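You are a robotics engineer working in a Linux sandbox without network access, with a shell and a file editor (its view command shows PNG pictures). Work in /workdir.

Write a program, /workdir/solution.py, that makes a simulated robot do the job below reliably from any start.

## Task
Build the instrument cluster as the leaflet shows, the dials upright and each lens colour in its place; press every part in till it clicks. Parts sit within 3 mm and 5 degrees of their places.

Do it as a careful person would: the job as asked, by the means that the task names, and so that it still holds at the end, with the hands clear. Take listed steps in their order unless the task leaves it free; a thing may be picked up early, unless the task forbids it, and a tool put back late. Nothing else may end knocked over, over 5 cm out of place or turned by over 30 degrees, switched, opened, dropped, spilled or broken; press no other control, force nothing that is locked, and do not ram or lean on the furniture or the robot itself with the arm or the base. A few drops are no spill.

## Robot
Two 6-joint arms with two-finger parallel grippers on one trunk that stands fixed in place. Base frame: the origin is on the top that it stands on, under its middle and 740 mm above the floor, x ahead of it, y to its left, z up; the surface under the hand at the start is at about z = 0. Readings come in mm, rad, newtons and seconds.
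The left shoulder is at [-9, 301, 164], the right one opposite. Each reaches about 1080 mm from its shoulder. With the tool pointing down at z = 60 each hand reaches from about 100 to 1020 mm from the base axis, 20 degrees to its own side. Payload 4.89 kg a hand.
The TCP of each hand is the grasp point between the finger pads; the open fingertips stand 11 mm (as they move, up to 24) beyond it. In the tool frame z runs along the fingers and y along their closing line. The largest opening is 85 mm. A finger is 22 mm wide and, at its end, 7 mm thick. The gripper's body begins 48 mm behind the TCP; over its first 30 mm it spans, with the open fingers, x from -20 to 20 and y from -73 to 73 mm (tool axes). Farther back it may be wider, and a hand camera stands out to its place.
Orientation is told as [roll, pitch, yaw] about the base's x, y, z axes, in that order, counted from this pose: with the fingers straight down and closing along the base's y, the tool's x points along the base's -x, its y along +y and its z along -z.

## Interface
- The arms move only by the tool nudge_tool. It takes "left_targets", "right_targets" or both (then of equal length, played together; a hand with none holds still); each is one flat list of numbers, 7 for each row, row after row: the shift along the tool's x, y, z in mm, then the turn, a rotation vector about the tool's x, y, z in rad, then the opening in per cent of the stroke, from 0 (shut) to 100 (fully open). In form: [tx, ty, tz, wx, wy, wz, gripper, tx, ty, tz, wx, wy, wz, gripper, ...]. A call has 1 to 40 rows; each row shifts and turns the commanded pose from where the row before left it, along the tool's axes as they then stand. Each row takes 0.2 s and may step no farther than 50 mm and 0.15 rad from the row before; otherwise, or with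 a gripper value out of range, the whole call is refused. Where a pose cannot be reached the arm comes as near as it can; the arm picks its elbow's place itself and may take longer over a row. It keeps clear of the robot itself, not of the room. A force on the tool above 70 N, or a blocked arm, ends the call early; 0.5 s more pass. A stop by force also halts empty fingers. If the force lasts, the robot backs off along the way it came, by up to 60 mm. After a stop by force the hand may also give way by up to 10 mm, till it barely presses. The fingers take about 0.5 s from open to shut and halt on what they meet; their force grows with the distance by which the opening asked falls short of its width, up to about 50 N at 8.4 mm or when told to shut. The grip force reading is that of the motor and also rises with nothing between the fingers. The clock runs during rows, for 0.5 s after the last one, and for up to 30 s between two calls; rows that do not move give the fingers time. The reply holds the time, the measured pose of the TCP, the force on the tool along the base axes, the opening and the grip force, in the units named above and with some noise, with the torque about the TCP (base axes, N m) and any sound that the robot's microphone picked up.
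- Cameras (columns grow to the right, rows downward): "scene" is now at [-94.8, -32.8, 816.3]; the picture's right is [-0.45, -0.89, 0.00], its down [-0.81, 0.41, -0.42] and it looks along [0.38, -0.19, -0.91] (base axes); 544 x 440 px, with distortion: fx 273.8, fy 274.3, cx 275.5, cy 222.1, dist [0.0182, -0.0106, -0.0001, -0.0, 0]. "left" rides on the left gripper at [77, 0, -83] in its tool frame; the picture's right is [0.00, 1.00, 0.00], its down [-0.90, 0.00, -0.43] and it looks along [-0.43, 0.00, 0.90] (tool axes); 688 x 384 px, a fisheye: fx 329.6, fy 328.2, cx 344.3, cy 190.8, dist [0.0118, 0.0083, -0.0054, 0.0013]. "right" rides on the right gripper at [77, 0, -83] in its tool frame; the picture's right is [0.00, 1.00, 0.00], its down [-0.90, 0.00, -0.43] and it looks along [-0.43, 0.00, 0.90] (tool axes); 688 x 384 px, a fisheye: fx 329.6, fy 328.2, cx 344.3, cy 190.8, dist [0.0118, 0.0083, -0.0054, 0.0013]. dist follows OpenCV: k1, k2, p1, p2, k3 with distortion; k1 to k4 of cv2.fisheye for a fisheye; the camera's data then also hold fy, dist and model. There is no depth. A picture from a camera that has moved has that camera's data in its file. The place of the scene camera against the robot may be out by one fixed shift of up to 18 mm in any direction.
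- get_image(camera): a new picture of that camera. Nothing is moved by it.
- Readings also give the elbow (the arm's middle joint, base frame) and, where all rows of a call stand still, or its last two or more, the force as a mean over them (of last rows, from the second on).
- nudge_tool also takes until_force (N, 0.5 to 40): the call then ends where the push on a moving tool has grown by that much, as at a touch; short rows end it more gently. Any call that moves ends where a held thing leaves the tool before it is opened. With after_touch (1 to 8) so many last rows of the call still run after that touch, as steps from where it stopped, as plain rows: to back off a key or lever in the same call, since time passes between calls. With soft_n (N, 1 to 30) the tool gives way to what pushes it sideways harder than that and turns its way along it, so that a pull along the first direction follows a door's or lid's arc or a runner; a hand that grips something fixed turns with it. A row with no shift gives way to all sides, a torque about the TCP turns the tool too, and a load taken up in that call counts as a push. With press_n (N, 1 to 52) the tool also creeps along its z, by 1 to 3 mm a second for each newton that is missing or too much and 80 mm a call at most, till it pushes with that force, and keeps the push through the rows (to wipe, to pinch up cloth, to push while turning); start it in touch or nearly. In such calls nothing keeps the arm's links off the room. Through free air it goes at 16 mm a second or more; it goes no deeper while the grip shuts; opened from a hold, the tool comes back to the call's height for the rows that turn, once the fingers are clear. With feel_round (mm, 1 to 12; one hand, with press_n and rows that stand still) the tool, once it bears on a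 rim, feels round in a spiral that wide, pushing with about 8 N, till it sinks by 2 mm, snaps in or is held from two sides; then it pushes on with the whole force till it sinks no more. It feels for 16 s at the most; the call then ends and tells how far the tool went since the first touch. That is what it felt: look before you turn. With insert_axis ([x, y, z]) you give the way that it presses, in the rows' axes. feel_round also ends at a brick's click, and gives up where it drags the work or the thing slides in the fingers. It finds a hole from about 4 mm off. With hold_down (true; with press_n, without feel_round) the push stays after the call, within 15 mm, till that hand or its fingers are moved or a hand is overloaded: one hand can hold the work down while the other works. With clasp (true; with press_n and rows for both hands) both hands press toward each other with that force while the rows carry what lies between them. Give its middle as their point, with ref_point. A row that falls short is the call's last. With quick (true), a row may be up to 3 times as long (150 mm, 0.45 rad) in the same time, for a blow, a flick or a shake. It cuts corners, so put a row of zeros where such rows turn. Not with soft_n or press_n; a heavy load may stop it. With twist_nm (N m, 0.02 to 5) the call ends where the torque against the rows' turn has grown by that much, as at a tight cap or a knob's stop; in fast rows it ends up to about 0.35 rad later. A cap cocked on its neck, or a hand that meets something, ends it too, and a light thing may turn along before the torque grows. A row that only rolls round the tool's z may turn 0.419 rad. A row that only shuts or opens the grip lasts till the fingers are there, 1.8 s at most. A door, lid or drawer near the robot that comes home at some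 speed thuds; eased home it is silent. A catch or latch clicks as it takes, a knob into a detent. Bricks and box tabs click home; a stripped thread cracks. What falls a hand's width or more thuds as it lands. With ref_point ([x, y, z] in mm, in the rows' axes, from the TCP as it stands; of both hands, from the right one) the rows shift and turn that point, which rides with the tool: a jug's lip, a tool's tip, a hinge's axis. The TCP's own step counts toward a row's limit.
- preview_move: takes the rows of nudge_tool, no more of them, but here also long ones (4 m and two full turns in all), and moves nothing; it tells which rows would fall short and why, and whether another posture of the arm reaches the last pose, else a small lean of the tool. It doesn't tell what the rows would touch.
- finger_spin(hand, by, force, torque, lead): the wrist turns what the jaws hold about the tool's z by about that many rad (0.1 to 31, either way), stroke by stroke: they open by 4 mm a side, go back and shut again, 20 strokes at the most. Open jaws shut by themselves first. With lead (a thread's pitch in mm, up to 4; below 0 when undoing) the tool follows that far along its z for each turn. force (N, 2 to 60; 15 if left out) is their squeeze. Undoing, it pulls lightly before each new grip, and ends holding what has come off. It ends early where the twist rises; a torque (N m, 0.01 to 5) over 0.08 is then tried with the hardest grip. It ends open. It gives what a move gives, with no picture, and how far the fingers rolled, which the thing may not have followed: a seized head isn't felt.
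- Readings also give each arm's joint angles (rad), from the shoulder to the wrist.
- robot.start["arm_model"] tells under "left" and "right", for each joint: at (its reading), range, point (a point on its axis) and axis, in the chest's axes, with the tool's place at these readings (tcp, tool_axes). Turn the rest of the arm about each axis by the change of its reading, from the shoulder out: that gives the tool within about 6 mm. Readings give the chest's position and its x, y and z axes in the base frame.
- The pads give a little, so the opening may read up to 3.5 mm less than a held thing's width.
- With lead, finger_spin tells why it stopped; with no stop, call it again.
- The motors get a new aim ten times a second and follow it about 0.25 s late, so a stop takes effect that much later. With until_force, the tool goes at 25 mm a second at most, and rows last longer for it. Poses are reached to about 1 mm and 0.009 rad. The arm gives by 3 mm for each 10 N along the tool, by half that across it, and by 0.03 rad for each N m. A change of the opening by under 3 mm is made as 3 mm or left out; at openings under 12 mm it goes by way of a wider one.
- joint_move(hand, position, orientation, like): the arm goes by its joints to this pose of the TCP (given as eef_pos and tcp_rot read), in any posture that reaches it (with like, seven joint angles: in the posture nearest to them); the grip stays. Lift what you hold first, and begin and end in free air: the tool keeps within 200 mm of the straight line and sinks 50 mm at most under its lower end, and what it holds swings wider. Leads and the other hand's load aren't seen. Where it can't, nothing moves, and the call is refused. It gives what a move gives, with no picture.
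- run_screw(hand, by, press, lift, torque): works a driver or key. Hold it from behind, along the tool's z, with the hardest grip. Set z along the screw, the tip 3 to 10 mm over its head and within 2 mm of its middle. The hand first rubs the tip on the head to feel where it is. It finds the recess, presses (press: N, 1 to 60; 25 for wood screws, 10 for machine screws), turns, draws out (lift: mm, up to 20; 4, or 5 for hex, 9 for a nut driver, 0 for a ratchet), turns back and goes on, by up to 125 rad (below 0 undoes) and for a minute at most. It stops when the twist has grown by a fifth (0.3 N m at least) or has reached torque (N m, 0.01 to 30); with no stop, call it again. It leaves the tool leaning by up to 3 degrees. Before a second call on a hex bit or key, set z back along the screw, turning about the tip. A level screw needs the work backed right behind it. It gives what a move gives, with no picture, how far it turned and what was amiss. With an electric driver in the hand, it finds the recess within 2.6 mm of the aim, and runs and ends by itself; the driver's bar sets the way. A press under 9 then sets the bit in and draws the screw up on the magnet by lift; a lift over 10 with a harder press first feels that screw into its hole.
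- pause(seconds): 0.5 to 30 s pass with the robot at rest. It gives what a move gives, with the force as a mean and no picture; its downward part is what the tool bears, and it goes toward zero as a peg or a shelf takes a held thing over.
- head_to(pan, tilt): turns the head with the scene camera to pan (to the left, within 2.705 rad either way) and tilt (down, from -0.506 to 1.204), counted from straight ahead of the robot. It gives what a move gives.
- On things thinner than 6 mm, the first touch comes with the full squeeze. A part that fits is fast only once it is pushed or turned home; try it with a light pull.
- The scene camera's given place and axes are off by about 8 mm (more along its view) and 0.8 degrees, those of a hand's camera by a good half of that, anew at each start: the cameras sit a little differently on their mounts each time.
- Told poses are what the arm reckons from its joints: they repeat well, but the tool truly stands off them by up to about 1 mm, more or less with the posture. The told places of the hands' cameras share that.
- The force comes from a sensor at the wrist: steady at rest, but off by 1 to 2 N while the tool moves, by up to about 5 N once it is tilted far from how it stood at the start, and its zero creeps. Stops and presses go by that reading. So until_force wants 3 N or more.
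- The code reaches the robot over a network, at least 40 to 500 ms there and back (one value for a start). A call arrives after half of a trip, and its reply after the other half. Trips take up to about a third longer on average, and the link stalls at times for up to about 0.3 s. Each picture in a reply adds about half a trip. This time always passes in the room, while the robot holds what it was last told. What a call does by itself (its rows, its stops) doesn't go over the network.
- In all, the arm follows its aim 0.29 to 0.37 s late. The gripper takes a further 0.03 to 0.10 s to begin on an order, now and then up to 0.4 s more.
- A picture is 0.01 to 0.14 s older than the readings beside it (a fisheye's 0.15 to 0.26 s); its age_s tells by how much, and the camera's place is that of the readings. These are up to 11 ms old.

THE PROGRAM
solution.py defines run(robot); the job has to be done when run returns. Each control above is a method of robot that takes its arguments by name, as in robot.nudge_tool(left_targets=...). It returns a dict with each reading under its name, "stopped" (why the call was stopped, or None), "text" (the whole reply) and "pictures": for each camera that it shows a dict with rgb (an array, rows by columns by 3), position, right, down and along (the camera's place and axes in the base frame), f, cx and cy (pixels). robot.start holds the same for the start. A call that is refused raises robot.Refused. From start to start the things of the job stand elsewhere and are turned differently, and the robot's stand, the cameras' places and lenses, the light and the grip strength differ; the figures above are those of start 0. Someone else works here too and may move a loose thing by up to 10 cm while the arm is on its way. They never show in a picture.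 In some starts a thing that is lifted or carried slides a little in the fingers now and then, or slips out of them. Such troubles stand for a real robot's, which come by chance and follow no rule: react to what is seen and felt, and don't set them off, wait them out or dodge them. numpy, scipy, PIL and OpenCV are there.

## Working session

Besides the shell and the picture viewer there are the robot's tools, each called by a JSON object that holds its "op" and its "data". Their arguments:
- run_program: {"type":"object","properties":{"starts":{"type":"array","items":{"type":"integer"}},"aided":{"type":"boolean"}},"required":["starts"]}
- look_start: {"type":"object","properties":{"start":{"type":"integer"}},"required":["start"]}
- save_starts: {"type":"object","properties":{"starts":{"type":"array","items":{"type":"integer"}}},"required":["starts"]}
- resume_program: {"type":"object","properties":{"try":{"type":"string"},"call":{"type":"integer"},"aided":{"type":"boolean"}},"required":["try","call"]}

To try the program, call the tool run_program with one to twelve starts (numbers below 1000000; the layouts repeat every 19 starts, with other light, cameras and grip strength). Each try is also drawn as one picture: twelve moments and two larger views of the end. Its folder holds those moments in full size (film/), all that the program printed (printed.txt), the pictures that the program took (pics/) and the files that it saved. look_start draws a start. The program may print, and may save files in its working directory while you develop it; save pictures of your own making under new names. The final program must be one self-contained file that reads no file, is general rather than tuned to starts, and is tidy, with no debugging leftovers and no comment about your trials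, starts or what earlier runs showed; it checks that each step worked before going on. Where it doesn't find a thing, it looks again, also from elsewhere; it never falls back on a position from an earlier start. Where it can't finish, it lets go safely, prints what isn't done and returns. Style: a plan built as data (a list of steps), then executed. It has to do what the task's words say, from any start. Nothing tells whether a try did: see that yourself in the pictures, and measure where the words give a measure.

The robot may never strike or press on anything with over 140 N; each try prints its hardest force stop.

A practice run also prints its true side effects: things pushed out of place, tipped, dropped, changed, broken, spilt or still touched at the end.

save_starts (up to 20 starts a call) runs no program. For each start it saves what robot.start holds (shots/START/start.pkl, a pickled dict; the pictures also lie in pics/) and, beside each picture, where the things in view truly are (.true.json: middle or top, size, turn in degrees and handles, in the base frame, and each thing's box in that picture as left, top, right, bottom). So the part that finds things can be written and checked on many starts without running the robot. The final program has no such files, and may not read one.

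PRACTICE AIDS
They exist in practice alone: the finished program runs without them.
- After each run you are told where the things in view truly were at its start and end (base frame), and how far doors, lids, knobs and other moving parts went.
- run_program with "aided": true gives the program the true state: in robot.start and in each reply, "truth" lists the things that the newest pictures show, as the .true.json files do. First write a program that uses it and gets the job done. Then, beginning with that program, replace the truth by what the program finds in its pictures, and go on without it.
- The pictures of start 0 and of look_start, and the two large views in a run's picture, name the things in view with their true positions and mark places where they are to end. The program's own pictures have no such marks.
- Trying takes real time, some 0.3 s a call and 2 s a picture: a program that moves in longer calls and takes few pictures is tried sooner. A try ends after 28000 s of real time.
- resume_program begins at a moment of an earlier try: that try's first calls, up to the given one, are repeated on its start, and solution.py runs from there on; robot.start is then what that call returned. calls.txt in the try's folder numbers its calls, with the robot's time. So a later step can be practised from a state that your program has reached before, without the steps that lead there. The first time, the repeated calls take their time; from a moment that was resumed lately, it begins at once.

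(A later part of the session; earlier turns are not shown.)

```bash
cd /workdir; cat src/c_view.py src/d_parts.py
```

```text
# ---------------------------------------------------------------------------------------------
# Pictures of the hand camera
# ---------------------------------------------------------------------------------------------

@dataclass
class Camera:
    """What all pictures share: the mount (a shift and a turn in the camera's axes) and the bench's tint."""
    mount: np.ndarray = None
    tints: list = field(default_factory=list)


class View:
    """A fisheye picture as three channels, all zero on the bench: lighter, cooler and greener."""

    def __init__(self, picture, tool, camera, robot_shape):
        self.focal = np.array([picture["f"], picture["fy"]])
        self.centre = np.array([picture["cx"], picture["cy"]])
        self.lens = np.r_[np.asarray(picture["dist"])[::-1], 1.0]
        axes = np.column_stack([picture["right"], picture["down"], picture["along"]])
        self.told = pose(tool[:3, 3], Rotation.from_matrix(axes).as_matrix())
        self.tool, self.camera = tool, camera
        if camera.mount is None:
            camera.mount = np.r_[carry(inverse(self.told), picture["position"]), 0, 0, 0]
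        rgb = cv2.GaussianBlur(np.asarray(picture["rgb"], np.float32), (0, 0), 0.6) + 6
        red, green, blue = np.moveaxis(np.log(rgb), -1, 0)
        self.channels = np.dstack([np.log(rgb.mean(-1)), blue - red, green - (red + blue) / 2])
        self.clear = self.unhidden(robot_shape)
        self.channels -= self.bench_colour().astype(np.float32)

    def bench_colour(self):
        """The bench is the commonest colour round the parts; its tint is pooled over the first pictures."""
        colours, clear = self.flatten(Grid((0, -550), (480, 100), 5.0), 0.0)
        colours = colours[clear]
        if len(self.camera.tints) < 7:
            self.camera.tints.append(np.median(colours[:, 1:], 0))
        tint = np.median(self.camera.tints, 0)
        alike = np.linalg.norm(colours[:, 1:] - tint, axis=1) < 0.12
        return np.r_[np.median(colours[alike, 0] if alike.sum() > 50 else self.channels[..., 0]), tint]

    @property
    def frame(self):
        return self.told @ turned(pose(self.camera.mount[:3]), self.camera.mount[3:])

    @property
    def place(self):
        return carry(self.told, self.camera.mount[:3])

    def project(self, points):
        local = carry(inverse(self.frame), points)
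        aside = np.hypot(local[..., 0], local[..., 1]) + 1e-9
        angle = np.arctan2(aside, local[..., 2])
        return local[..., :2] * (angle * np.polyval(self.lens, angle ** 2) / aside)[..., None] * self.focal + self.centre

    def unhidden(self, robot_shape):
        """Mask of the pixels that show neither the robot nor the lens's black corners."""
        rows, columns = self.channels.shape[:2]
        pixels = np.stack(np.meshgrid(np.arange(1.5, columns, 4), np.arange(1.5, rows, 4)), -1)
        plane = (pixels - self.centre) / self.focal
        bent = np.linalg.norm(plane, axis=-1, keepdims=True)
        angle = bent / np.polyval(self.lens, bent ** 2)
        rays = np.concatenate([plane * np.sin(angle) / bent, np.cos(angle)], -1)
        centres = carry(inverse(self.frame), robot_shape[:, :3])
        distance = np.linalg.norm(centres, axis=1)
        seen = distance > robot_shape[:, 3] + 25
        limit = np.sqrt(distance[seen] ** 2 - (robot_shape[seen, 3] + 2.5) ** 2)
        clear = (rays @ centres[seen].T < limit).all(-1) & (angle[..., 0] < 1.0)
        return cv2.resize(clear.astype(np.uint8), (columns, rows), interpolation=cv2.INTER_NEAREST)

    def covered(self, parts):
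        """Mask of the pixels that show known parts."""
        mask = np.zeros_like(self.clear)
        for part in parts:
            for outline, top in part.kind.blocks or [(part.kind.outline, part.kind.height)]:
                corners = np.vstack([np.insert(outline, 2, height, 1) for height in (0, top)])
                edges = carry(part.frame, np.linspace(corners, np.roll(corners, -1, 0), 8).reshape(-1, 3))
                cv2.fillConvexPoly(mask, cv2.convexHull(np.int32(self.project(edges).round())), 1)
        return cv2.dilate(mask, None)

    def altered(self, **changes):
        view = copy.copy(self)
        vars(view).update(changes)
        return view

    def without(self, parts):
        """The same picture with known parts masked out."""
        return self.altered(clear=self.clear & ~self.covered(parts))

    def bared(self, parts):
        """The same picture with bare bench in the place of known parts."""
        return self.altered(channels=self.channels * (1 - cv2.dilate(self.covered(parts), None))[..., None])

    def sample(self, pixels):
        """Colours at the pixels, and whether each shows the room."""
        pixels = pixels.astype(np.float32)
        return (cv2.remap(self.channels, pixels, None, cv2.INTER_LINEAR, borderMode=cv2.BORDER_REPLICATE),
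                cv2.remap(self.clear, pixels, None, cv2.INTER_NEAREST) > 0)

    def flatten(self, grid, height):
        """The picture as seen from straight above, true for what lies at this height."""
        return self.sample(self.project(grid.points(height)))


@dataclass
class Grid:
    """A raster on the bench: rows run along x, columns along y."""
    low: tuple
    high: tuple
    cell: float

    @classmethod
    def around(cls, place, half, cell):
        return cls((place[0] - half, place[1] - half), (place[0] + half, place[1] + half), cell)

    def points(self, height=0.0):
        x, y = np.meshgrid(*(np.arange(a, b + 1e-6, self.cell) for a, b in zip(self.low, self.high)), indexing="ij")
        return np.stack([x, y, np.full_like(x, height, float)], -1)

    def place(self, index):
        return np.array(self.low) + np.asarray(index) * self.cell

    def index(self, places):
        return np.rint((np.asarray(places)[..., :2] - self.low) / self.cell).astype(int)


# ---------------------------------------------------------------------------------------------
# The parts: how they look, what room they take and how they can be held. A part's frame has its
# origin under its middle. Its x points to the glass of a lying bulb, to twelve o'clock on a dial,
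# and to the far side of housing and cover; u, v and w are a point's place in that frame.
# ---------------------------------------------------------------------------------------------

def ramp(value, none, full):
    return np.clip((value - none) / (full - none), 0.0, 1.0)


def shade(name, channels):
    """How well each pixel fits a named shade: from 0 to 1, or on an open scale for the comparatives."""
    light, cool, green = np.moveaxis(channels, -1, 0)
    shades = {
        "bench": lambda: ramp(np.hypot(cool, 1.5 * green), 0.24, 0.14),
        "wood": lambda: shade("bench", channels) * ramp(light, 0.0, 0.2),
        "grey": lambda: ramp(cool, 0.08, 0.18) * ramp(cool, 0.85, 0.7) * ramp(np.abs(green), 0.2, 0.13),
        "white": lambda: shade("grey", channels) * ramp(light, 0.0, 0.25),
        "dark": lambda: ramp(cool, 0.08, 0.18) * ramp(np.abs(green), 0.2, 0.13) * ramp(light, 0.35, 0.1),
        "steel blue": lambda: ramp(cool, 0.55, 0.7),
        "orange": lambda: ramp(cool, -0.25, -0.45) * ramp(green, -0.25, -0.12) * ramp(light, -0.6, -0.35),
        "red": lambda: ramp(green, -0.18, -0.32) * ramp(cool, 0.1, -0.1),
        "green": lambda: ramp(green, 0.3, 0.45),
        "blue": lambda: ramp(cool, 0.9, 1.15),
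        "cooler": lambda: cool,
        "warmer": lambda: -np.exp(cool),
        "greener": lambda: green,
        "redder": lambda: -np.exp(green + cool / 2),
        "lighter": lambda: 0.3 * light,
        "darker": lambda: -0.3 * np.exp(light),
        "paler": lambda: cool + 0.3 * light,
    }
    return 1 - shade(name[4:], channels) if name.startswith("not ") else shades[name]()


@dataclass
class Rim:
    """An edge that shows in pictures: inside it, the shade named as contrast is stronger."""
    places: np.ndarray
    normals: np.ndarray
    profile: list
    contrast: str

    def outline(self, eye):
        """The points of the profile, (outward, height), that stand out farthest for an eye in the part's frame."""
        out, height = np.array(self.profile, float).T
        ahead = ((self.places - eye[:2]) * self.normals).sum(1)[:, None] + out
        best = np.argmax(np.arctan2(ahead, eye[2] - height), 1)
        return np.column_stack([self.places + self.normals * out[best, None], height[best]])


def circle(count):
    angles = np.arange(count) * 2 * np.pi / count
    return np.column_stack([np.cos(angles), np.sin(angles)])


def round_rim(middle, profile, contrast, count=36, hole=False):
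    sign = -1 if hole else 1
    return Rim(np.tile(middle, (count, 1)), sign * circle(count), [(sign * r, z) for r, z in profile], contrast)


def straight_rim(corners, profile, contrast, spacing=6.0):
    """A rim along corners that run anticlockwise."""
    places, normals = [], []
    for a, b in zip(np.array(corners[:-1], float), np.array(corners[1:], float)):
        length = np.linalg.norm(b - a)
        count, margin = max(3, int(length / spacing)), min(3.0, 0.25 * length) / length
        places.append(a + np.linspace(margin, 1 - margin, count)[:, None] * (b - a))
        normals.append(np.tile([b[1] - a[1], a[0] - b[0]], (count, 1)) / length)
    return Rim(np.vstack(places), np.vstack(normals), profile, contrast)


def box(u, v, near, far, half):
    """Signed distance from a rectangle that is symmetric in v."""
    along, across = np.maximum(near - u, u - far), np.abs(v) - half
    return np.where((along > 0) & (across > 0), np.hypot(along, across), np.maximum(along, across))


def band(distance, low, high):
    return (distance >= low) & (distance <= high)


def ring(low, high):
    return lambda u, v: band(np.hypot(u, v), low, high)


def prisms(w, *layers):
    """Distance from upright bodies, each given as (distance from its outline, height)."""
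    return np.min([np.hypot(np.maximum(outline, 0), np.maximum(w - top, 0)) for outline, top in layers], 0)


@dataclass(eq=False)
class Grip:
    """The tool's pose in the part's frame. A grip that does not fit serves only to move the part.

    With drag, the fingertips stand on top of the part, to push it home or to draw it along by that much."""
    hold: np.ndarray
    width: float
    lean: float
    fits: bool
    edge: bool = False
    drag: np.ndarray = None


def grips(middle, width, tip, yaws, leans, fits=False, edge=False, rise=5.0):
    """Grips about a point of the part, with the pads' lowest corners at the height tip.

    Leaning pads end higher than that at the point itself, by rise at the most. With edge, the
    point lies near a side of the pads, which leaves more room on that side."""
    found = []
    for yaw, lean in itertools.product(yaws, leans):
        axes, low_side = attitude(yaw, lean), -1 if lean < 0 else 1
        most = rise / np.tan(abs(lean) + 1e-9)
        aheads = [3.5 - 3 * abs(lean), PAD_WIDTH - 3.5] if edge else [min(PAD_WIDTH / 2 * np.cos(lean), most)]
        for ahead in (ahead for ahead in aheads if ahead <= most):
            corner = np.r_[middle, tip] + low_side * ahead * heading(yaw)
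            hold = pose(corner - axes @ [-low_side * PAD_WIDTH / 2, 0, fingertip(width)], axes)
            found.append(Grip(hold, width, lean, fits, edge))
    return found


@dataclass(eq=False)
class Kind:
    """Patches (shade, region) find a part in a picture flattened at level; rims then place it exactly.

    Top tells where the fingertips can stand on it: over which point, how far over it and how far apart.
    A round part, stood upright, has a profile of (radius, height, how clearly that edge shows within the outline);
    waists are (middle, width) of the sections that can be gripped, and lightness tells how much that counts beside colour in its edges."""
    name: str
    height: float
    outline: np.ndarray
    solid: callable
    patches: list
    rims: list
    level: float
    cell: float = 1.5
    turns: int = 1
    strictness: float = 1.0
    needle: float = None
    grips: list = field(default_factory=list)
    top: tuple = None
    blocks: list = None
    profile: list = None
    waists: list = None
    lightness: float = 1.0
    colour: str = "not bench"
    mouth: float = None
    upright: np.ndarray = field(default_factory=lambda: np.eye(4))

    def radius(self):
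        return np.linalg.norm(self.outline, axis=1).max()

    def skin(self):
        """Points on a round part."""
        rings = [np.insert(radius * circle(24), 2, height, 1) for radius, height, _ in self.profile]
        return carry(inverse(self.upright), np.vstack(rings))

    def shape(self):
        """Small balls round the part's sides and under it."""
        corners = np.vstack([self.outline, self.outline[:1]])
        return np.vstack([balls([*a * scale, w], [*b * scale, w], 0.5, 12) for a, b in zip(corners, corners[1:])
                          for scale, w in ((1, 0), (1, self.height), (0.6, 0))])


ANY_YAW = np.radians(np.arange(-180, 180, 15))
ENDWISE, CROSSWISE = np.array([0, np.pi]), np.array([-np.pi / 2, np.pi / 2])
LEANS = (0, 0.15, -0.15, 0.3, -0.3, 0.45, -0.45, 0.6, -0.6, 0.8)
FINE_LEANS = LEANS + (0.07, -0.07, 0.23, -0.23, 0.38, -0.38)
SOCKETS = [(-31.0, 32.0 * k) for k in (2, 1, 0, -1, -2)]
LEFT_WELL, RIGHT_WELL = (16.0, 35.0), (16.0, -42.0)
WEB = (16.0, -6.35)
CASE = [(54, -57), (54, 57), (30.5, 79.8), (-39, 83.8), (-52, 74), (-52, -74), (-39, -83.8), (30.5, -79.8), (54, -57)]
TAPER = 0.0575


def case(u, v):
    """Signed distance from the outline that housing and cover share."""
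    return np.max([((u - a[0]) * (b[1] - a[1]) - (v - a[1]) * (b[0] - a[0])) / np.hypot(b[0] - a[0], b[1] - a[1])
                   for a, b in zip(CASE, CASE[1:])], 0)


def to_sockets(u, v):
    return np.min([np.hypot(u - a, v - b) for a, b in SOCKETS], 0)


def to_windows(u, v):
    return np.minimum(np.hypot(u - LEFT_WELL[0], v - LEFT_WELL[1]) - 26, np.hypot(u - RIGHT_WELL[0], v - RIGHT_WELL[1]) - 21)


def lens_kind(colour, contrast):
    return Kind(colour + " lens", 16, 11 * circle(12), lambda u, v, w: prisms(w, (np.hypot(u, v) - 11, 16)),
                [(colour, ring(0, 9)), ("not " + colour, ring(17, 20)), ("not " + colour, ring(14, 17))],
                [round_rim((0, 0), [(11, 5.5), (11, 12), (9.5, 15)], contrast)], level=12, top=((0, 0, 0), 16, 0),
                profile=[(0, 5.5, 0), (6.6, 5.5, 0.2), (6.6, 0, 1), (8.2, 0, 0.2), (8.2, 5.5, 0.1), (11, 5.5, 0.2), (11, 13, 0.2), (0, 16, 0)],
                waists=[((0, 0, 9.5), 22)], colour=colour, mouth=6.6,
                grips=grips((0, 0), 22, 6.5, ANY_YAW, LEANS[:5], fits=True) + grips((0, 0), 22, 2.5, ANY_YAW, LEANS[3:])
                + grips((0, 0), 22, 8, ANY_YAW, FINE_LEANS, edge=True))


def dial_kind(name, radius, needle):
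    beside_key = (ENDWISE[:, None] + np.radians(np.arange(-50, 51, 12.5))).ravel()
    return Kind(name, 26, (radius + 1) * circle(20),
                lambda u, v, w: prisms(w, (np.hypot(u, v) - radius, 26), (box(u, v, 0, radius + 4, 4), 22)),
                [("white", ring(0, radius - 6)), ("white", ring(radius - 5, radius - 2)),
                 ("not white", ring(radius + 1.5, radius + 4))],
                [round_rim((0, 0), [(radius + 0.4, 25.3)], "paler", 48)], level=26, needle=needle,
                top=((0, 0, 0), 26, 2 * radius - 18),
                profile=[(0, 0, 0), (radius, 0, 1), (radius, 26, 1), (0, 26, 0)], waists=[((0, 0, 13), 2 * radius)],
                grips=grips((0, 0), 2 * radius, 14, beside_key, LEANS[:3], fits=True)
                + grips((0, 0), 2 * radius, 8, beside_key, LEANS) + grips((0, 0), 2 * radius, 17, beside_key, LEANS))


def bezel_kind(name, radius):
    return Kind(name, 14, radius * circle(20), lambda u, v, w: prisms(w, (np.hypot(u, v) - radius, 14)),
                [("grey", ring(radius - 4.5, radius - 1)), ("not grey", ring(radius + 2, radius + 5)),
                 ("not white", ring(0, radius - 15))],
                [round_rim((0, 0), [(radius + 0.1, 11.5)], "cooler", 48)], level=13, top=((0, 0, 0), 14, 2 * radius - 12),
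                profile=[(radius - 6.6, 0.8, 1), (radius - 3.5, 0.4, 0.4), (radius - 3.5, 6, 0.2), (radius + 0.2, 6, 1),
                         (radius + 0.2, 11.5, 1), (radius - 3.2, 14, 0), (radius - 6.4, 11.7, 1)], waists=[((0, 0, 9), 2 * radius)],
                grips=grips((0, 0), 2 * radius, 7, ANY_YAW, LEANS[:3], fits=True) + grips((0, 0), 2 * radius, 2.5, ANY_YAW, LEANS[3:]))


def bulb_kind():
    """A bulb lies on its side, so it is taken with the hand leaning far over its glass."""
    def plan(u, v):
        return np.minimum(box(u, v, -5, 12, 6), box(u, v, -12, 0, 4.4))

    def flank(first, last, radius):
        profile = [(radius * a, 6 + radius * b) for a, b in circle(24)]
        return [straight_rim(line, profile, "cooler", 1.5) for line in ([(first, 0), (last, 0)], [(last, 0), (first, 0)])]

    upright = pose([6, 0, 12], about_y(-np.pi / 2))
    low = functools.partial(grips, rise=2.0)
    collar = straight_rim([(-1, -3), (-1, 3)], [(0, 11.8)], "cooler", 1.0)
    pin_end = straight_rim([(-12, 2.5), (-12, -2.5)], [(0, 3), (0, 9)], "cooler", 1.0)
    return Kind("bulb", 12, np.array([(12, -6), (12, 6), (-12, 6), (-12, -6)], float),
                lambda u, v, w: np.hypot(np.maximum(np.abs(u) - 12, 0), np.maximum(np.hypot(v, w - 6) - 6, 0)),
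                [("white", lambda u, v: box(u, v, 0, 10, 4.5) <= 0), ("grey", lambda u, v: box(u, v, -10.5, 0, 3) <= 0),
                 ("not grey", lambda u, v: band(plan(u, v), 2.5, 5))],
                flank(-3, 12, 6) + flank(-12, -5, 3.9) + [collar, pin_end], level=6, cell=1.2, turns=16,
                grips=low((4.2, 0), 12, 1.2, [0], [1.05], fits=True)
                + low((0, 0), 24, 1.5, CROSSWISE, LEANS) + low((0, 0), 24, 1.5, CROSSWISE, FINE_LEANS, edge=True)
                + low((5, 0), 12, 1.5, ENDWISE, LEANS) + low((8, 0), 12, 1.5, ENDWISE, FINE_LEANS, edge=True)
                + low((2, 0), 12, 1.5, ENDWISE, FINE_LEANS, edge=True) + low((-9, 0), 10.5, 1.5, ENDWISE, FINE_LEANS, edge=True),
                top=((6, 0, 6), 6, 0), upright=upright, waists=[((7, 0, 6), 12), ((1, 0, 6), 12), ((-9, 0, 6), 9)], lightness=0.12,
                profile=[(0, 0, 0), (3.3, 0, 0), (4, 1, 0), (4, 8, 0), (6, 8, 0.3), (6, 12, 1), (6, 20, 0), (5.4, 22, 0),
                         (3.8, 23.2, 0), (0, 24, 0)])


BULB = bulb_kind()
SPEEDOMETER = dial_kind("speedometer", 27.5, needle=np.radians(125))
FUEL_GAUGE = dial_kind("fuel gauge", 22.5, needle=np.radians(65.5))
LARGE_BEZEL, SMALL_BEZEL = bezel_kind("large bezel", 29), bezel_kind("small bezel", 24)
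ORANGE_LENS, GREEN_LENS = lens_kind("orange", "warmer"), lens_kind("green", "greener")
BLUE_LENS, RED_LENS = lens_kind("blue", "cooler"), lens_kind("red", "redder")
COVER = Kind(
    "cover", 40, np.array(CASE[:-1], float),
    lambda u, v, w: prisms(w, (np.maximum(case(u, v), -to_windows(u, v)), 25.5), (box(u, v, 46, 55, 60), 40)),
    [("dark", lambda u, v: (case(u, v) < -4) & (to_windows(u, v) > 3) & (to_sockets(u, v) > 11) & (u > -42)),
     ("not dark", lambda u, v: to_windows(u, v) < -5), ("not dark", lambda u, v: band(case(u, v), 12, 18)),
     ("dark", lambda u, v: band(to_windows(u, v), 2, 7))],
    [round_rim(LEFT_WELL, [(25.7, 24.5)], "cooler", hole=True),
     round_rim(RIGHT_WELL, [(20.7, 24.5)], "cooler", hole=True),
     straight_rim(CASE[1:], [(0, 0), (0, 24.5)], "cooler")], level=25, cell=4.0, turns=72, strictness=0.5,
    top=((*WEB, 0), 25, 0),
    grips=grips(WEB, 35.5, 20.5, ENDWISE, [0], fits=True) + grips(WEB, 35.5, 14, ENDWISE, LEANS)
    + grips((-29.8, 35), 44.4, 14, CROSSWISE, LEANS) + grips((-27, -42), 50.1, 14, CROSSWISE, LEANS)
    + grips((18, 69.5), 22, 14, ENDWISE - TAPER, LEANS) + grips((17.6, -70.2), 20.7, 14, ENDWISE + TAPER, LEANS))
HOUSING = Kind(
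    "housing", 27, np.array([(54, -58), (54, 58), (42, 69), (42, 102), (-42, 102), (-42, 82), (-52, 74),
                             (-52, -74), (-42, -82), (-42, -102), (42, -102), (42, -69)], float),
    lambda u, v, w: prisms(w, (box(u, v, -42, 42, 102), 10), (np.hypot(np.abs(u) - 34.3, np.abs(v) - 94.5) - 4, 14),
                           (np.maximum(case(u, v), -7 - case(u, v)), 22), (np.abs(case(u, v) + 5) - 2, 26),
                           (case(u, v), 16), (to_sockets(u, v) - 8, 27), (np.abs(to_windows(u, v) - 3.8) - 1.5, 23.5)),
    [("white", lambda u, v: (case(u, v) < -4) & (to_sockets(u, v) > 12)), ("not white", lambda u, v: to_sockets(u, v) < 7),
     ("not white", lambda u, v: band(case(u, v), 6, 12)), ("steel blue", lambda u, v: (np.abs(u) < 26) & band(np.abs(v), 90, 99))],
    [straight_rim(side, [(0.5, 9.2), (0.5, 21.7), (-4, 26)], "cooler") for side in (CASE[:2], CASE[4:6])]
    + [round_rim(middle, [(7.85, 15.6), (7.85, 26.7)], "darker", 16) for middle in SOCKETS]
    + [straight_rim([(42 * s, 86 * s), (42 * s, 102 * s), (-42 * s, 102 * s), (-42 * s, 86 * s)], [(-0.3, 0), (-0.3, 9.2)], "cooler")
       for s in (1, -1)], level=22, cell=3.0, turns=72,
    blocks=[(np.array(CASE[:-1], float), 24), (np.array([(42.0, -102), (42, 102), (-42, 102), (-42, -102)]), 10)])
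RACK = Kind(
    "rack", 16, np.array([(11, -100), (11, 100), (-11, 100), (-11, -100)], float),
    lambda u, v, w: prisms(w, (box(u, v, -11, 11, 100), 16)),
    [("wood", lambda u, v: box(u, v, -10, 10, 95) <= 0), ("not wood", lambda u, v: band(box(u, v, -11, 11, 95), 2, 8))],
    [straight_rim([(11 * s, -88 * s), (11 * s, 88 * s)], [(0, 15)], "lighter") for s in (1, -1)]
    + [round_rim((0, 0), [(4.8, 15)], "lighter", 16, hole=True)], level=15, cell=2.0, turns=72)
LOOSE_KINDS = [COVER, SPEEDOMETER, FUEL_GAUGE, LARGE_BEZEL, SMALL_BEZEL, ORANGE_LENS, GREEN_LENS, BLUE_LENS, RED_LENS, BULB]
KINDS = {kind.name: kind for kind in LOOSE_KINDS}
```

```bash
cd /workdir; cat src/e_find.py src/e_stray.py
```

```text
# ---------------------------------------------------------------------------------------------
# Finding parts in pictures
# ---------------------------------------------------------------------------------------------

@dataclass(eq=False)
class Part:
    kind: Kind
    frame: np.ndarray
    score: float = 0.0

    @property
    def place(self):
        return self.frame[:3, 3]

    @property
    def yaw(self):
        return np.arctan2(self.frame[1, 0], self.frame[0, 0])

    def distance(self, points):
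        return self.kind.solid(*carry(inverse(self.frame), points).T)

    def overlaps(self, other):
        small, large = sorted((self, other), key=lambda part: part.kind.radius)
        middle = carry(inverse(large.frame), small.place)[:2]
        return cv2.pointPolygonTest(np.float32(large.kind.outline), tuple(middle), True) > -0.4 * small.kind.radius


def apart(first, second):
    """Distance between two places, seen from above."""
    return np.hypot(first[0] - second[0], first[1] - second[1])


def candidates(view, kind, middle, half, floor=0.0, least=0.3):
    """Where the picture looks like this kind of part, within a square on the bench; best first."""
    margin = kind.radius + 12
    grid = Grid.around(middle, half + margin, kind.cell)
    channels, clear = view.flatten(grid, floor + kind.level)
    maps = [np.where(clear, shade(name, channels), 0.5).astype(np.float32) for name, _ in kind.patches]
    steps = np.arange(-int(margin / kind.cell), int(margin / kind.cell) + 1) * kind.cell
    x, y = np.meshgrid(steps, steps, indexing="ij")
    best, best_yaw = np.zeros(clear.shape), np.zeros(clear.shape)
    for yaw in np.arange(kind.turns) * 2 * np.pi / kind.turns:
        u, v = x * np.cos(yaw) + y * np.sin(yaw), y * np.cos(yaw) - x * np.sin(yaw)
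        score = np.ones(clear.shape)
        for fits, (_, region) in zip(maps, kind.patches):
            kernel = region(u, v).astype(np.float32)
            score *= cv2.filter2D(fits, -1, kernel / kernel.sum())
        best_yaw[score > best] = yaw
        best = np.maximum(best, score)
    found = []
    peaks = np.argwhere((best > least) & (best == ndimage.maximum_filter(best, 5)))
    for peak in sorted(map(tuple, peaks), key=lambda index: -best[index]):
        place = np.r_[grid.place(peak), floor]
        if np.abs(place[:2] - middle[:2]).max() <= half and all(apart(place, o.place) > 1.2 * kind.radius for o in found):
            found.append(Part(kind, pose(place, about_z(best_yaw[peak])), best[peak]))
    return found


def trace(view, part, span):
    """Seek the part's rims within span pixels of where they should show.

    Gives the rim points in the part's frame, the pixels found, the normals in the picture, and
    the number of points that were in view."""
    eye = carry(inverse(part.frame), view.place)
    rims = part.kind.rims
    points = np.vstack([rim.outline(eye) for rim in rims])
    tangents = np.vstack([rim.normals for rim in rims]) @ [[0, 1, 0], [-1, 0, 0]]
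    contrasts = np.concatenate([[rim.contrast] * len(rim.places) for rim in rims])
    pixels = view.project(carry(part.frame, points))
    along = view.project(carry(part.frame, points + 0.1 * tangents)) - pixels
    along /= np.linalg.norm(along, axis=1, keepdims=True)
    normals = along @ [[0, 1], [-1, 0]]
    offsets = np.arange(-span - 2, span + 2.01, 0.25)
    lines = pixels[:, None] + offsets[:, None] * normals[:, None]
    samples = [view.sample(lines + k * along[:, None]) for k in (-1, 0, 1)]
    channels, profiles = np.mean([sample[0] for sample in samples], 0), np.zeros(lines.shape[:2])
    for name in set(contrasts):
        profiles[contrasts == name] = shade(name, channels[contrasts == name])
    fall = -4 * ndimage.gaussian_filter1d(profiles, 2.5, axis=1, order=1)[:, 8:-8]
    peak = fall.argmax(1)
    in_view = samples[1][1].all(1)
    good = in_view & (peak > 0) & (peak < fall.shape[1] - 1) & (fall.max(1) > 0.025)
    before, top, after = (fall[good, peak[good] + k] for k in (-1, 0, 1))
    offset = offsets[8 + peak[good]] + 0.125 * (before - after) / np.minimum(before - 2 * top + after, -1e-9)
    return points[good], pixels[good] + offset[:, None] * normals[good], normals[good], in_view.sum()


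def refine(part, views, spans=(5, 3, 2), calibrate=False):
    """Fit the part's place and turn to its rims; with calibrate also its height and the camera's mount.

    Gives the share of the rim in view that lies where it should."""
    camera, share = views[0].camera, 0.0
    for span in spans:
        traces = [trace(view, part, span) for view in views]
        if sum(len(points) for points, *_ in traces) < 10:
            return 0.0
        frame, mount = part.frame, camera.mount

        def misses(x):
            """The unknowns: blur's swelling of the outline, x, y and turn; then height and mount."""
            part.frame = pose(frame[:3, 3] + [x[1], x[2], x[4] if calibrate else 0.0],
                              frame[:3, :3] @ about_z(x[3] / 50 if part.kind.turns > 1 else 0.0))
            if calibrate:
                camera.mount = mount + x[5:] * [1, 1, 1, 0.005, 0.005, 0.005]
            return np.concatenate([((view.project(carry(part.frame, points)) - pixels) * normals).sum(1) + 0.3 * x[0]
                                   for view, (points, pixels, normals, _) in zip(views, traces)] + [0.3 * x[:1], 0.03 * x[1:]])

        solved = least_squares(misses, np.zeros(11 if calibrate else 4), loss="soft_l1" if span > 3 else "cauchy",
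                               f_scale=0.6, max_nfev=15)
        share = (np.abs(misses(solved.x)[:-len(solved.x)]) < 1.2).sum() / sum(found[3] for found in traces)
    return share


def needle(view, dial):
    """The heading of the red needle in a dial's frame, and how clearly it stands out."""
    rays = circle(360)[:, None] * np.linspace(0.2, 0.7, 14)[:, None] * dial.kind.radius
    channels, clear = view.sample(view.project(carry(dial.frame, np.insert(rays, 2, 26.0, 2))))
    redness = channels @ [0, -0.5, -1]
    redness = ndimage.gaussian_filter1d(((redness - np.median(redness)) * clear).mean(1), 1.5, mode="wrap")
    near = redness.argmax() + np.arange(-12, 13)
    weights = np.maximum(redness[near % 360] - 0.4 * redness.max(), 1e-9)
    return np.radians(near @ weights / weights.sum()), redness.max()


def recognise(view, kind, middle, half, floor):
    """The parts of a kind that lie on the bench within a square, exactly placed; best first."""
    parts = []
    steeply_seen = [part for part in candidates(view, kind, middle, half, floor)
                    if apart(part.place, view.place) < 1.25 * (view.place[2] - floor)]
    for part in steeply_seen[:8]:
        first_span = max(5, round(1700 / np.linalg.norm(part.place - view.place)))
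        part.score = (part.score * refine(part, [view], (first_span, 4, 3, 2))) ** kind.strictness
        around, clear = view.sample(view.project(part.place + (circle(48) * (kind.radius + 10)) @ np.eye(2, 3))[None])
        on_bench = shade("bench", around[clear]).sum() > 0.3 * clear.sum()
        if kind.needle:
            angle, redness = needle(view, part)
            part.frame = pose(part.place, about_z(angle - kind.needle))
            part.score *= ramp(redness, 0.02, 0.05)
        if on_bench and part.score > 0.4:
            parts.append(part)
    return sorted(parts, key=lambda part: -part.score)


def is_gone(view, part):
    """Whether the picture shows bare bench where the part was."""
    u, v = np.mgrid[-1:1:21j, -1:1:21j] * part.kind.radius
    inside = part.kind.patches[0][1](u, v)
    points = np.column_stack([u[inside], v[inside], np.full(inside.sum(), part.kind.level)])
    channels, clear = view.sample(view.project(carry(part.frame, points))[None])
    return clear.mean() > 0.5 and shade("bench", channels[clear]).mean() > 0.85


# ---------------------------------------------------------------------------------------------
# Finding a part that has fallen: it may lie anywhere, and any way up
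# ---------------------------------------------------------------------------------------------

PAD_SPOTS = [*itertools.product((-5.5, 0, 5.5), (5, 10)), *itertools.product((-8, 0, 8), (1.5, 3))]
STRAY_LEANS = (0, 0.3, -0.3, 0.55, -0.55, 0.8, -0.75, 1.08)
SLANTS, CHANCE = np.arange(8) * np.pi / 8, 0.3


class Sighting:
    """A picture, the known parts that are to be masked out in it, and perhaps an earlier one from the same place."""

    def __init__(self, view, known, before=None):
        self.whole, self.view, self.before = view, view.without(known), before

    def change(self, grid, height, colour):
        """How surely each cell shows something new of this colour, and how well it is seen."""
        colours, clear = self.view.flatten(grid, height)
        (low, seen), (high, _) = (self.before.altered(channels=spread(self.before.channels, None)).flatten(grid, height)
                                  for spread in (cv2.erode, cv2.dilate))
        change = np.linalg.norm((colours - np.clip(colours, low, high)) * [0.5, 1, 1], axis=-1)
        steepness = unit(self.view.place - grid.points(height))[..., 2]
        return ramp(change, 0.05, 0.15) * shade(colour, colours), clear * seen * ramp(steepness, 0.5, 0.8)

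    def edges(self, grid, place, lightness):
        """For each slant and cell: above 0 on a new edge that runs so, below 0 off it, 0 where that cannot be told."""
        def strengths(view):
            colours, clear = view.flatten(grid, place[2])
            pixel = np.linalg.norm(view.place - place) / view.focal[0] / grid.cell
            colours = np.float32(np.tanh(colours * [0.5, 1, 1]) * [2 * lightness, 1, 1] * pixel)
            along_x, along_y = np.gradient(cv2.GaussianBlur(colours, (0, 0), 1.0), axis=(0, 1))
            slopes = np.float32([np.linalg.norm(along_y * np.cos(slant) - along_x * np.sin(slant), axis=-1)
                                 for slant in SLANTS])
            crest = ndimage.maximum_filter(slopes.max(0), 2 * round(2 * pixel) + 1) + 1e-9
            grain = 0.007 + 0.013 * lightness
            return np.maximum(slopes - 0.5 * np.roll(slopes, 4, 0), 0) ** 2 / crest / (crest + grain), clear

        new, telling = strengths(self.view)
        if self.before:
            old, seen = strengths(self.before)
            telling = telling * seen * ramp(old, 0.5, 0.15)
        return (new - CHANCE) * telling


def new_places(kind, sightings, bench):
    """Where the pictures agree on something new of the kind's size, and how well; clearest first."""
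    grid, strengths = Grid((-60, -820), (620, 240), 3.0), []
    heights = bench.floor + kind.height / 2 + np.arange(0, 50, 12)
    for height in heights:
        changes, weights = np.reshape([sighting.change(grid, height, kind.colour) for sighting in sightings],
                                      (-1, 2, *grid.points().shape[:2])).swapaxes(0, 1)
        agreement = (changes * weights).sum(0) / (weights.sum(0) + 0.5)
        strengths.append(ndimage.gaussian_filter(agreement ** 2, 0.6 * kind.radius / grid.cell))
    strength, level = np.max(strengths, 0), np.argmax(strengths, 0)
    peaks = np.argwhere((strength > 0.03) & (strength == ndimage.maximum_filter(strength, 11)))
    found = [(np.r_[grid.place(peak), heights[level[peak]]], strength[peak]) for peak in map(tuple, peaks)]
    return sorted((pair for pair in found if bench.heights[tuple(MAP.index(pair[0]))] < 65), key=lambda pair: -pair[1])


@functools.lru_cache(None)
def round_contours(kind, slope):
    """Points, tangents and weights of the edges that an upright round part shows to an eye that leans toward x."""
    edges, (across, aside, toward) = [], about_y(slope).T
    for (radius, low, weight), (next_radius, high, _) in zip(kind.profile, kind.profile[1:] + kind.profile[:1]):
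        edges += [(x * radius, y * radius, low, -y, x, 0, weight) for x, y in circle(24) if radius]
        if radius == next_radius > 0 and high > low:
            heights = np.linspace(low, high, int(6 * (high - low) / radius) + 3)[1:-1]
            edges += [(0, side * radius, height, 0, 0, 1, weight) for side in (-1, 1) for height in heights]
    points, tangents, weights = np.split(np.array(edges), [3, 6], 1)
    picture, section = np.column_stack([across, aside]), np.float32(kind.profile)[:, :2].copy()
    outline = cv2.convexHull(np.float32(points @ picture))
    outer = [cv2.pointPolygonTest(outline, tuple(point), True) < 0.6 for point in points @ picture]
    seen = [all(cv2.pointPolygonTest(section, (np.hypot(x, y), z), True) < 0.3 for x, y, z in ray)
            for ray in points[:, None] + np.arange(1.0, 2 * kind.radius, 1.5)[:, None] * toward]
    weights = np.where(outer, 1, weights[:, 0]) * np.linalg.norm(tangents @ picture, axis=1)
    return points[seen], tangents[seen], weights[seen]


def turned_over(kind, tilt):
    """The part's frame when it is turned about its y, told from the lowest level under its middle."""
    axes = about_y(tilt)
    return pose([-kind.height / 2 * axes[0, 2], 0, -(kind.skin @ axes[2]).min()], axes) if tilt else np.eye(4)


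def toppled(kind, tilt):
    """The kind of thing that a part is while it lies tilted."""
    if not tilt:
        return kind
    own = turned_over(kind, tilt)
    skin, half = carry(own, kind.skin), kind.height / 2

    def solid(u, v, w):
        u, v, w = carry(inverse(own), np.column_stack([u, v, w])).T
        return kind.solid(u, v, half + np.abs(w - half))

    holds = []
    for (waist, width), yaw, lean, (aside, depth) in itertools.product(kind.waists, ENDWISE, STRAY_LEANS, PAD_SPOTS):
        axes, tip = attitude(yaw, lean), fingertip(width)
        tool = pose(carry(own, waist) - axes @ [aside, 0, tip - depth], axes)
        lacking = 1.5 - carry(tool, [[side * PAD_WIDTH / 2, 0, tip] for side in (-1, 1)])[:, 2].min()
        if lacking < 4.5:
            holds.append(Grip(shifted(tool, max(lacking, 0) * UP), width, lean, fits=lean > 0.7, edge=depth < 5))
    return Kind(kind.name, skin[:, 2].max(), cv2.convexHull(np.float32(skin[:, :2]))[:, 0], solid, [], [], 0, grips=holds)


@dataclass
class Stray:
    """A part's middle and axes, and how well the pictures bear that out."""
    kind: Kind
    middle: np.ndarray
    axes: np.ndarray
    score: float = -np.inf
    views: list = None

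    @property
    def frame(self):
        return pose(self.middle - self.kind.height / 2 * self.axes[:, 2], self.axes)

    @property
    def axis(self):
        """Of a round part, toward the end that belongs on top; of the cover, its x."""
        return self.axes @ self.kind.upright[2, :3] if self.kind.profile else self.axes[:, 0]

    @property
    def lowest(self):
        return carry(self.frame, self.kind.skin if self.kind.profile else self.kind.shape[:, :3])[:, 2].min()

    @property
    def tilt(self):
        """Its turn about its y from how it should lie; a little counts as none."""
        tilt = np.arccos(np.clip(self.axis[2], -1, 1)) - np.arccos(self.kind.upright[2, 2])
        return tilt if self.kind.profile and abs(tilt) > 0.25 else 0.0

    def contours(self, eye):
        """Points, tangents and weights of the edges that it shows to an eye."""
        frame = self.frame @ inverse(self.kind.upright)
        eye = carry(inverse(frame), eye)
        if self.kind.profile:
            frame = frame @ pose(0, about_z(np.arctan2(eye[1], eye[0])))
            points, tangents, weights = round_contours(self.kind, round(np.arccos(unit(eye)[2]), 1))
        else:
            points = np.vstack([rim.outline(eye) for rim in self.kind.rims])
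            tangents, weights = np.vstack([rim.normals for rim in self.kind.rims]) @ [[0, 1, 0], [-1, 0, 0]], np.ones(len(points))
        return carry(frame, points), tangents @ frame[:3, :3].T, weights

    def telltale(self, views):
        """Above 0 if a dial's needle or a lens's dark mouth shows at the end where it should, below 0 if it is missing."""
        def mouth(view):
            rim, hollow = (view.sample(view.project(carry(self.frame, radius * circle(36) @ np.eye(2, 3)))[None])[0][0, :, 0]
                           for radius in (self.kind.mouth + 0.8, self.kind.mouth - 1.6))
            return np.median(rim - hollow)

        facing = [(view, unit(view.place - self.middle) @ self.axis) for view in views]
        signs = ([needle(view, self)[1] / 0.04 for view, cosine in facing if cosine > 0.5] if self.kind.needle else
                 [mouth(view) / 0.08 for view, cosine in facing if cosine < -0.5])
        return np.median(signs) - 1 if signs else 0.0

    def sits_in(self, seat, keyed):
        """Whether it stands in its seat, so that only the push is missing."""
        offset = self.middle - carry(seat.frame, self.kind.height / 2 * UP)
        straight = np.linalg.norm(turn_between(seat.frame, self.frame)) < 0.13 if keyed else self.axis[2] > 0.97
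        return straight and np.hypot(*offset[:2]) < 3 and offset[2] < 8

    def parts(self):
        """The stray as a part in a level frame; in several, if its heading makes no difference."""
        kind, own, yaw = toppled(self.kind, self.tilt), turned_over(self.kind, self.tilt), np.arctan2(self.axis[1], self.axis[0])
        if self.kind.needle and not self.tilt:
            yaw = np.arctan2(self.axes[1, 0], self.axes[0, 0])
        place = self.middle - carry(own, self.kind.height / 2 * UP)[2] * UP
        return [Part(kind, pose(place, about_z(yaw + turn)), 1.0) for turn in (ANY_YAW[12:] if self.tilt and abs(self.axis[2]) > 0.97 else [0])]


def fit_stray(kind, place, sightings, floor):
    """Try a part every way up round a place, ever more finely, until its edges lie on the new ones in the pictures."""
    grid = Grid.around(place, 2 * kind.radius + 35, max(0.5, kind.radius / 70))
    sightings = [sighting for sighting in sightings if unit(sighting.view.place - place)[2] > 0.6
                 and sighting.view.flatten(Grid.around(place, kind.radius, 4.0), place[2])[1].mean() > 0.4]
    sightings = sorted(sightings, key=lambda sighting: np.linalg.norm(sighting.view.place - place))[:10]
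    if len(sightings) < 2:
        return Stray(kind, place, np.eye(3))
    edges = np.array([sighting.edges(grid, place, kind.lightness) for sighting in sightings], np.float32)
    strides = [edges.shape[3], 1]

    def moved(stray, turn, shifts, fits):
        """The stray turned so, and shifted to where it fits best."""
        stray, totals, count = replace(stray, axes=stray.axes @ Rotation.from_rotvec(turn).as_matrix()), 0.0, 0.0
        for sighting, fit in zip(sightings, fits):
            eye = sighting.view.place
            points, tangents, weights = stray.contours(eye)
            here, ahead, middles, middle = (eye[:2] + (p - eye)[..., :2] * (place[2] - eye[2]) / (p - eye)[..., 2:]
                                            for p in (points, points + 0.1 * tangents, stray.middle + shifts, stray.middle))
            slants = np.rint(np.arctan2(*(ahead - here).T[::-1]) / SLANTS[1]).astype(int) % len(SLANTS)
            cells = (slants * fit[0].size + grid.index(here) @ strides)[:, None] + np.rint((middles - middle) / grid.cell).astype(int) @ strides
            totals, count = totals + np.float32(weights) @ fit.take(cells, mode="clip"), count + weights.sum()
        scores = totals / np.sqrt(count) - 0.5 * np.maximum(floor - 1.5 - stray.lowest - shifts[:, 2], 0)
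        return replace(stray, middle=stray.middle + shifts[scores.argmax()], score=scores.max())

    attitudes = [about_z(yaw) @ about_y(tilt) @ kind.upright[:3, :3] for tilt in np.radians(range(0, 181, 18) if kind.profile else [0])
                 for yaw in np.linspace(0, 2 * np.pi, int(1 + 19 * np.sin(tilt)) if kind.profile else 72, endpoint=False)]
    nudges = np.array(list(itertools.product((-1, 0, 1), (-1, 0, 1), (0,) if kind.profile else (-1, 0, 1)))) @ kind.upright[:3, :3]
    best, coarse, nudges = [Stray(kind, place, axes) for axes in attitudes], min(kind.radius / 8, 4.0), nudges * min(1, 30 / kind.radius)
    for step, reach, turns, keep in ((coarse, 6, np.zeros((1, 3)), 16), (coarse / 2, 2, 0.15 * nudges, 8),
                                     (0.7, 2, 0.08 * nudges, 4), (0.5, 2, 0.04 * nudges, 1)):
        slack = 2 * round(0.6 * step / grid.cell - 0.2) + 1
        fits, shifts = ndimage.maximum_filter(edges, (1, 1, slack, slack)), step * np.mgrid[(slice(-reach, reach + 1),) * 3].reshape(3, -1).T
        rated = sorted((moved(stray, turn, shifts, fits) for stray in best for turn in turns), key=lambda stray: -stray.score)
        best = []
        for stray in rated:
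            if len(best) < keep and all(stray.axis @ other.axis < 0.9 for other in best):
                best.append(stray)
    views = [sighting.whole for sighting in sightings]
    stray = replace(best[0], views=views)
    if kind.needle or kind.mouth:
        stray = max(stray, replace(stray, axes=stray.axes @ about_y(np.pi)), key=lambda either: either.telltale(views))
    if kind.needle:
        stray.axes = stray.axes @ about_z(max((needle(view, stray) for view in views), key=lambda found: found[1])[0] - kind.needle)
    return stray
```

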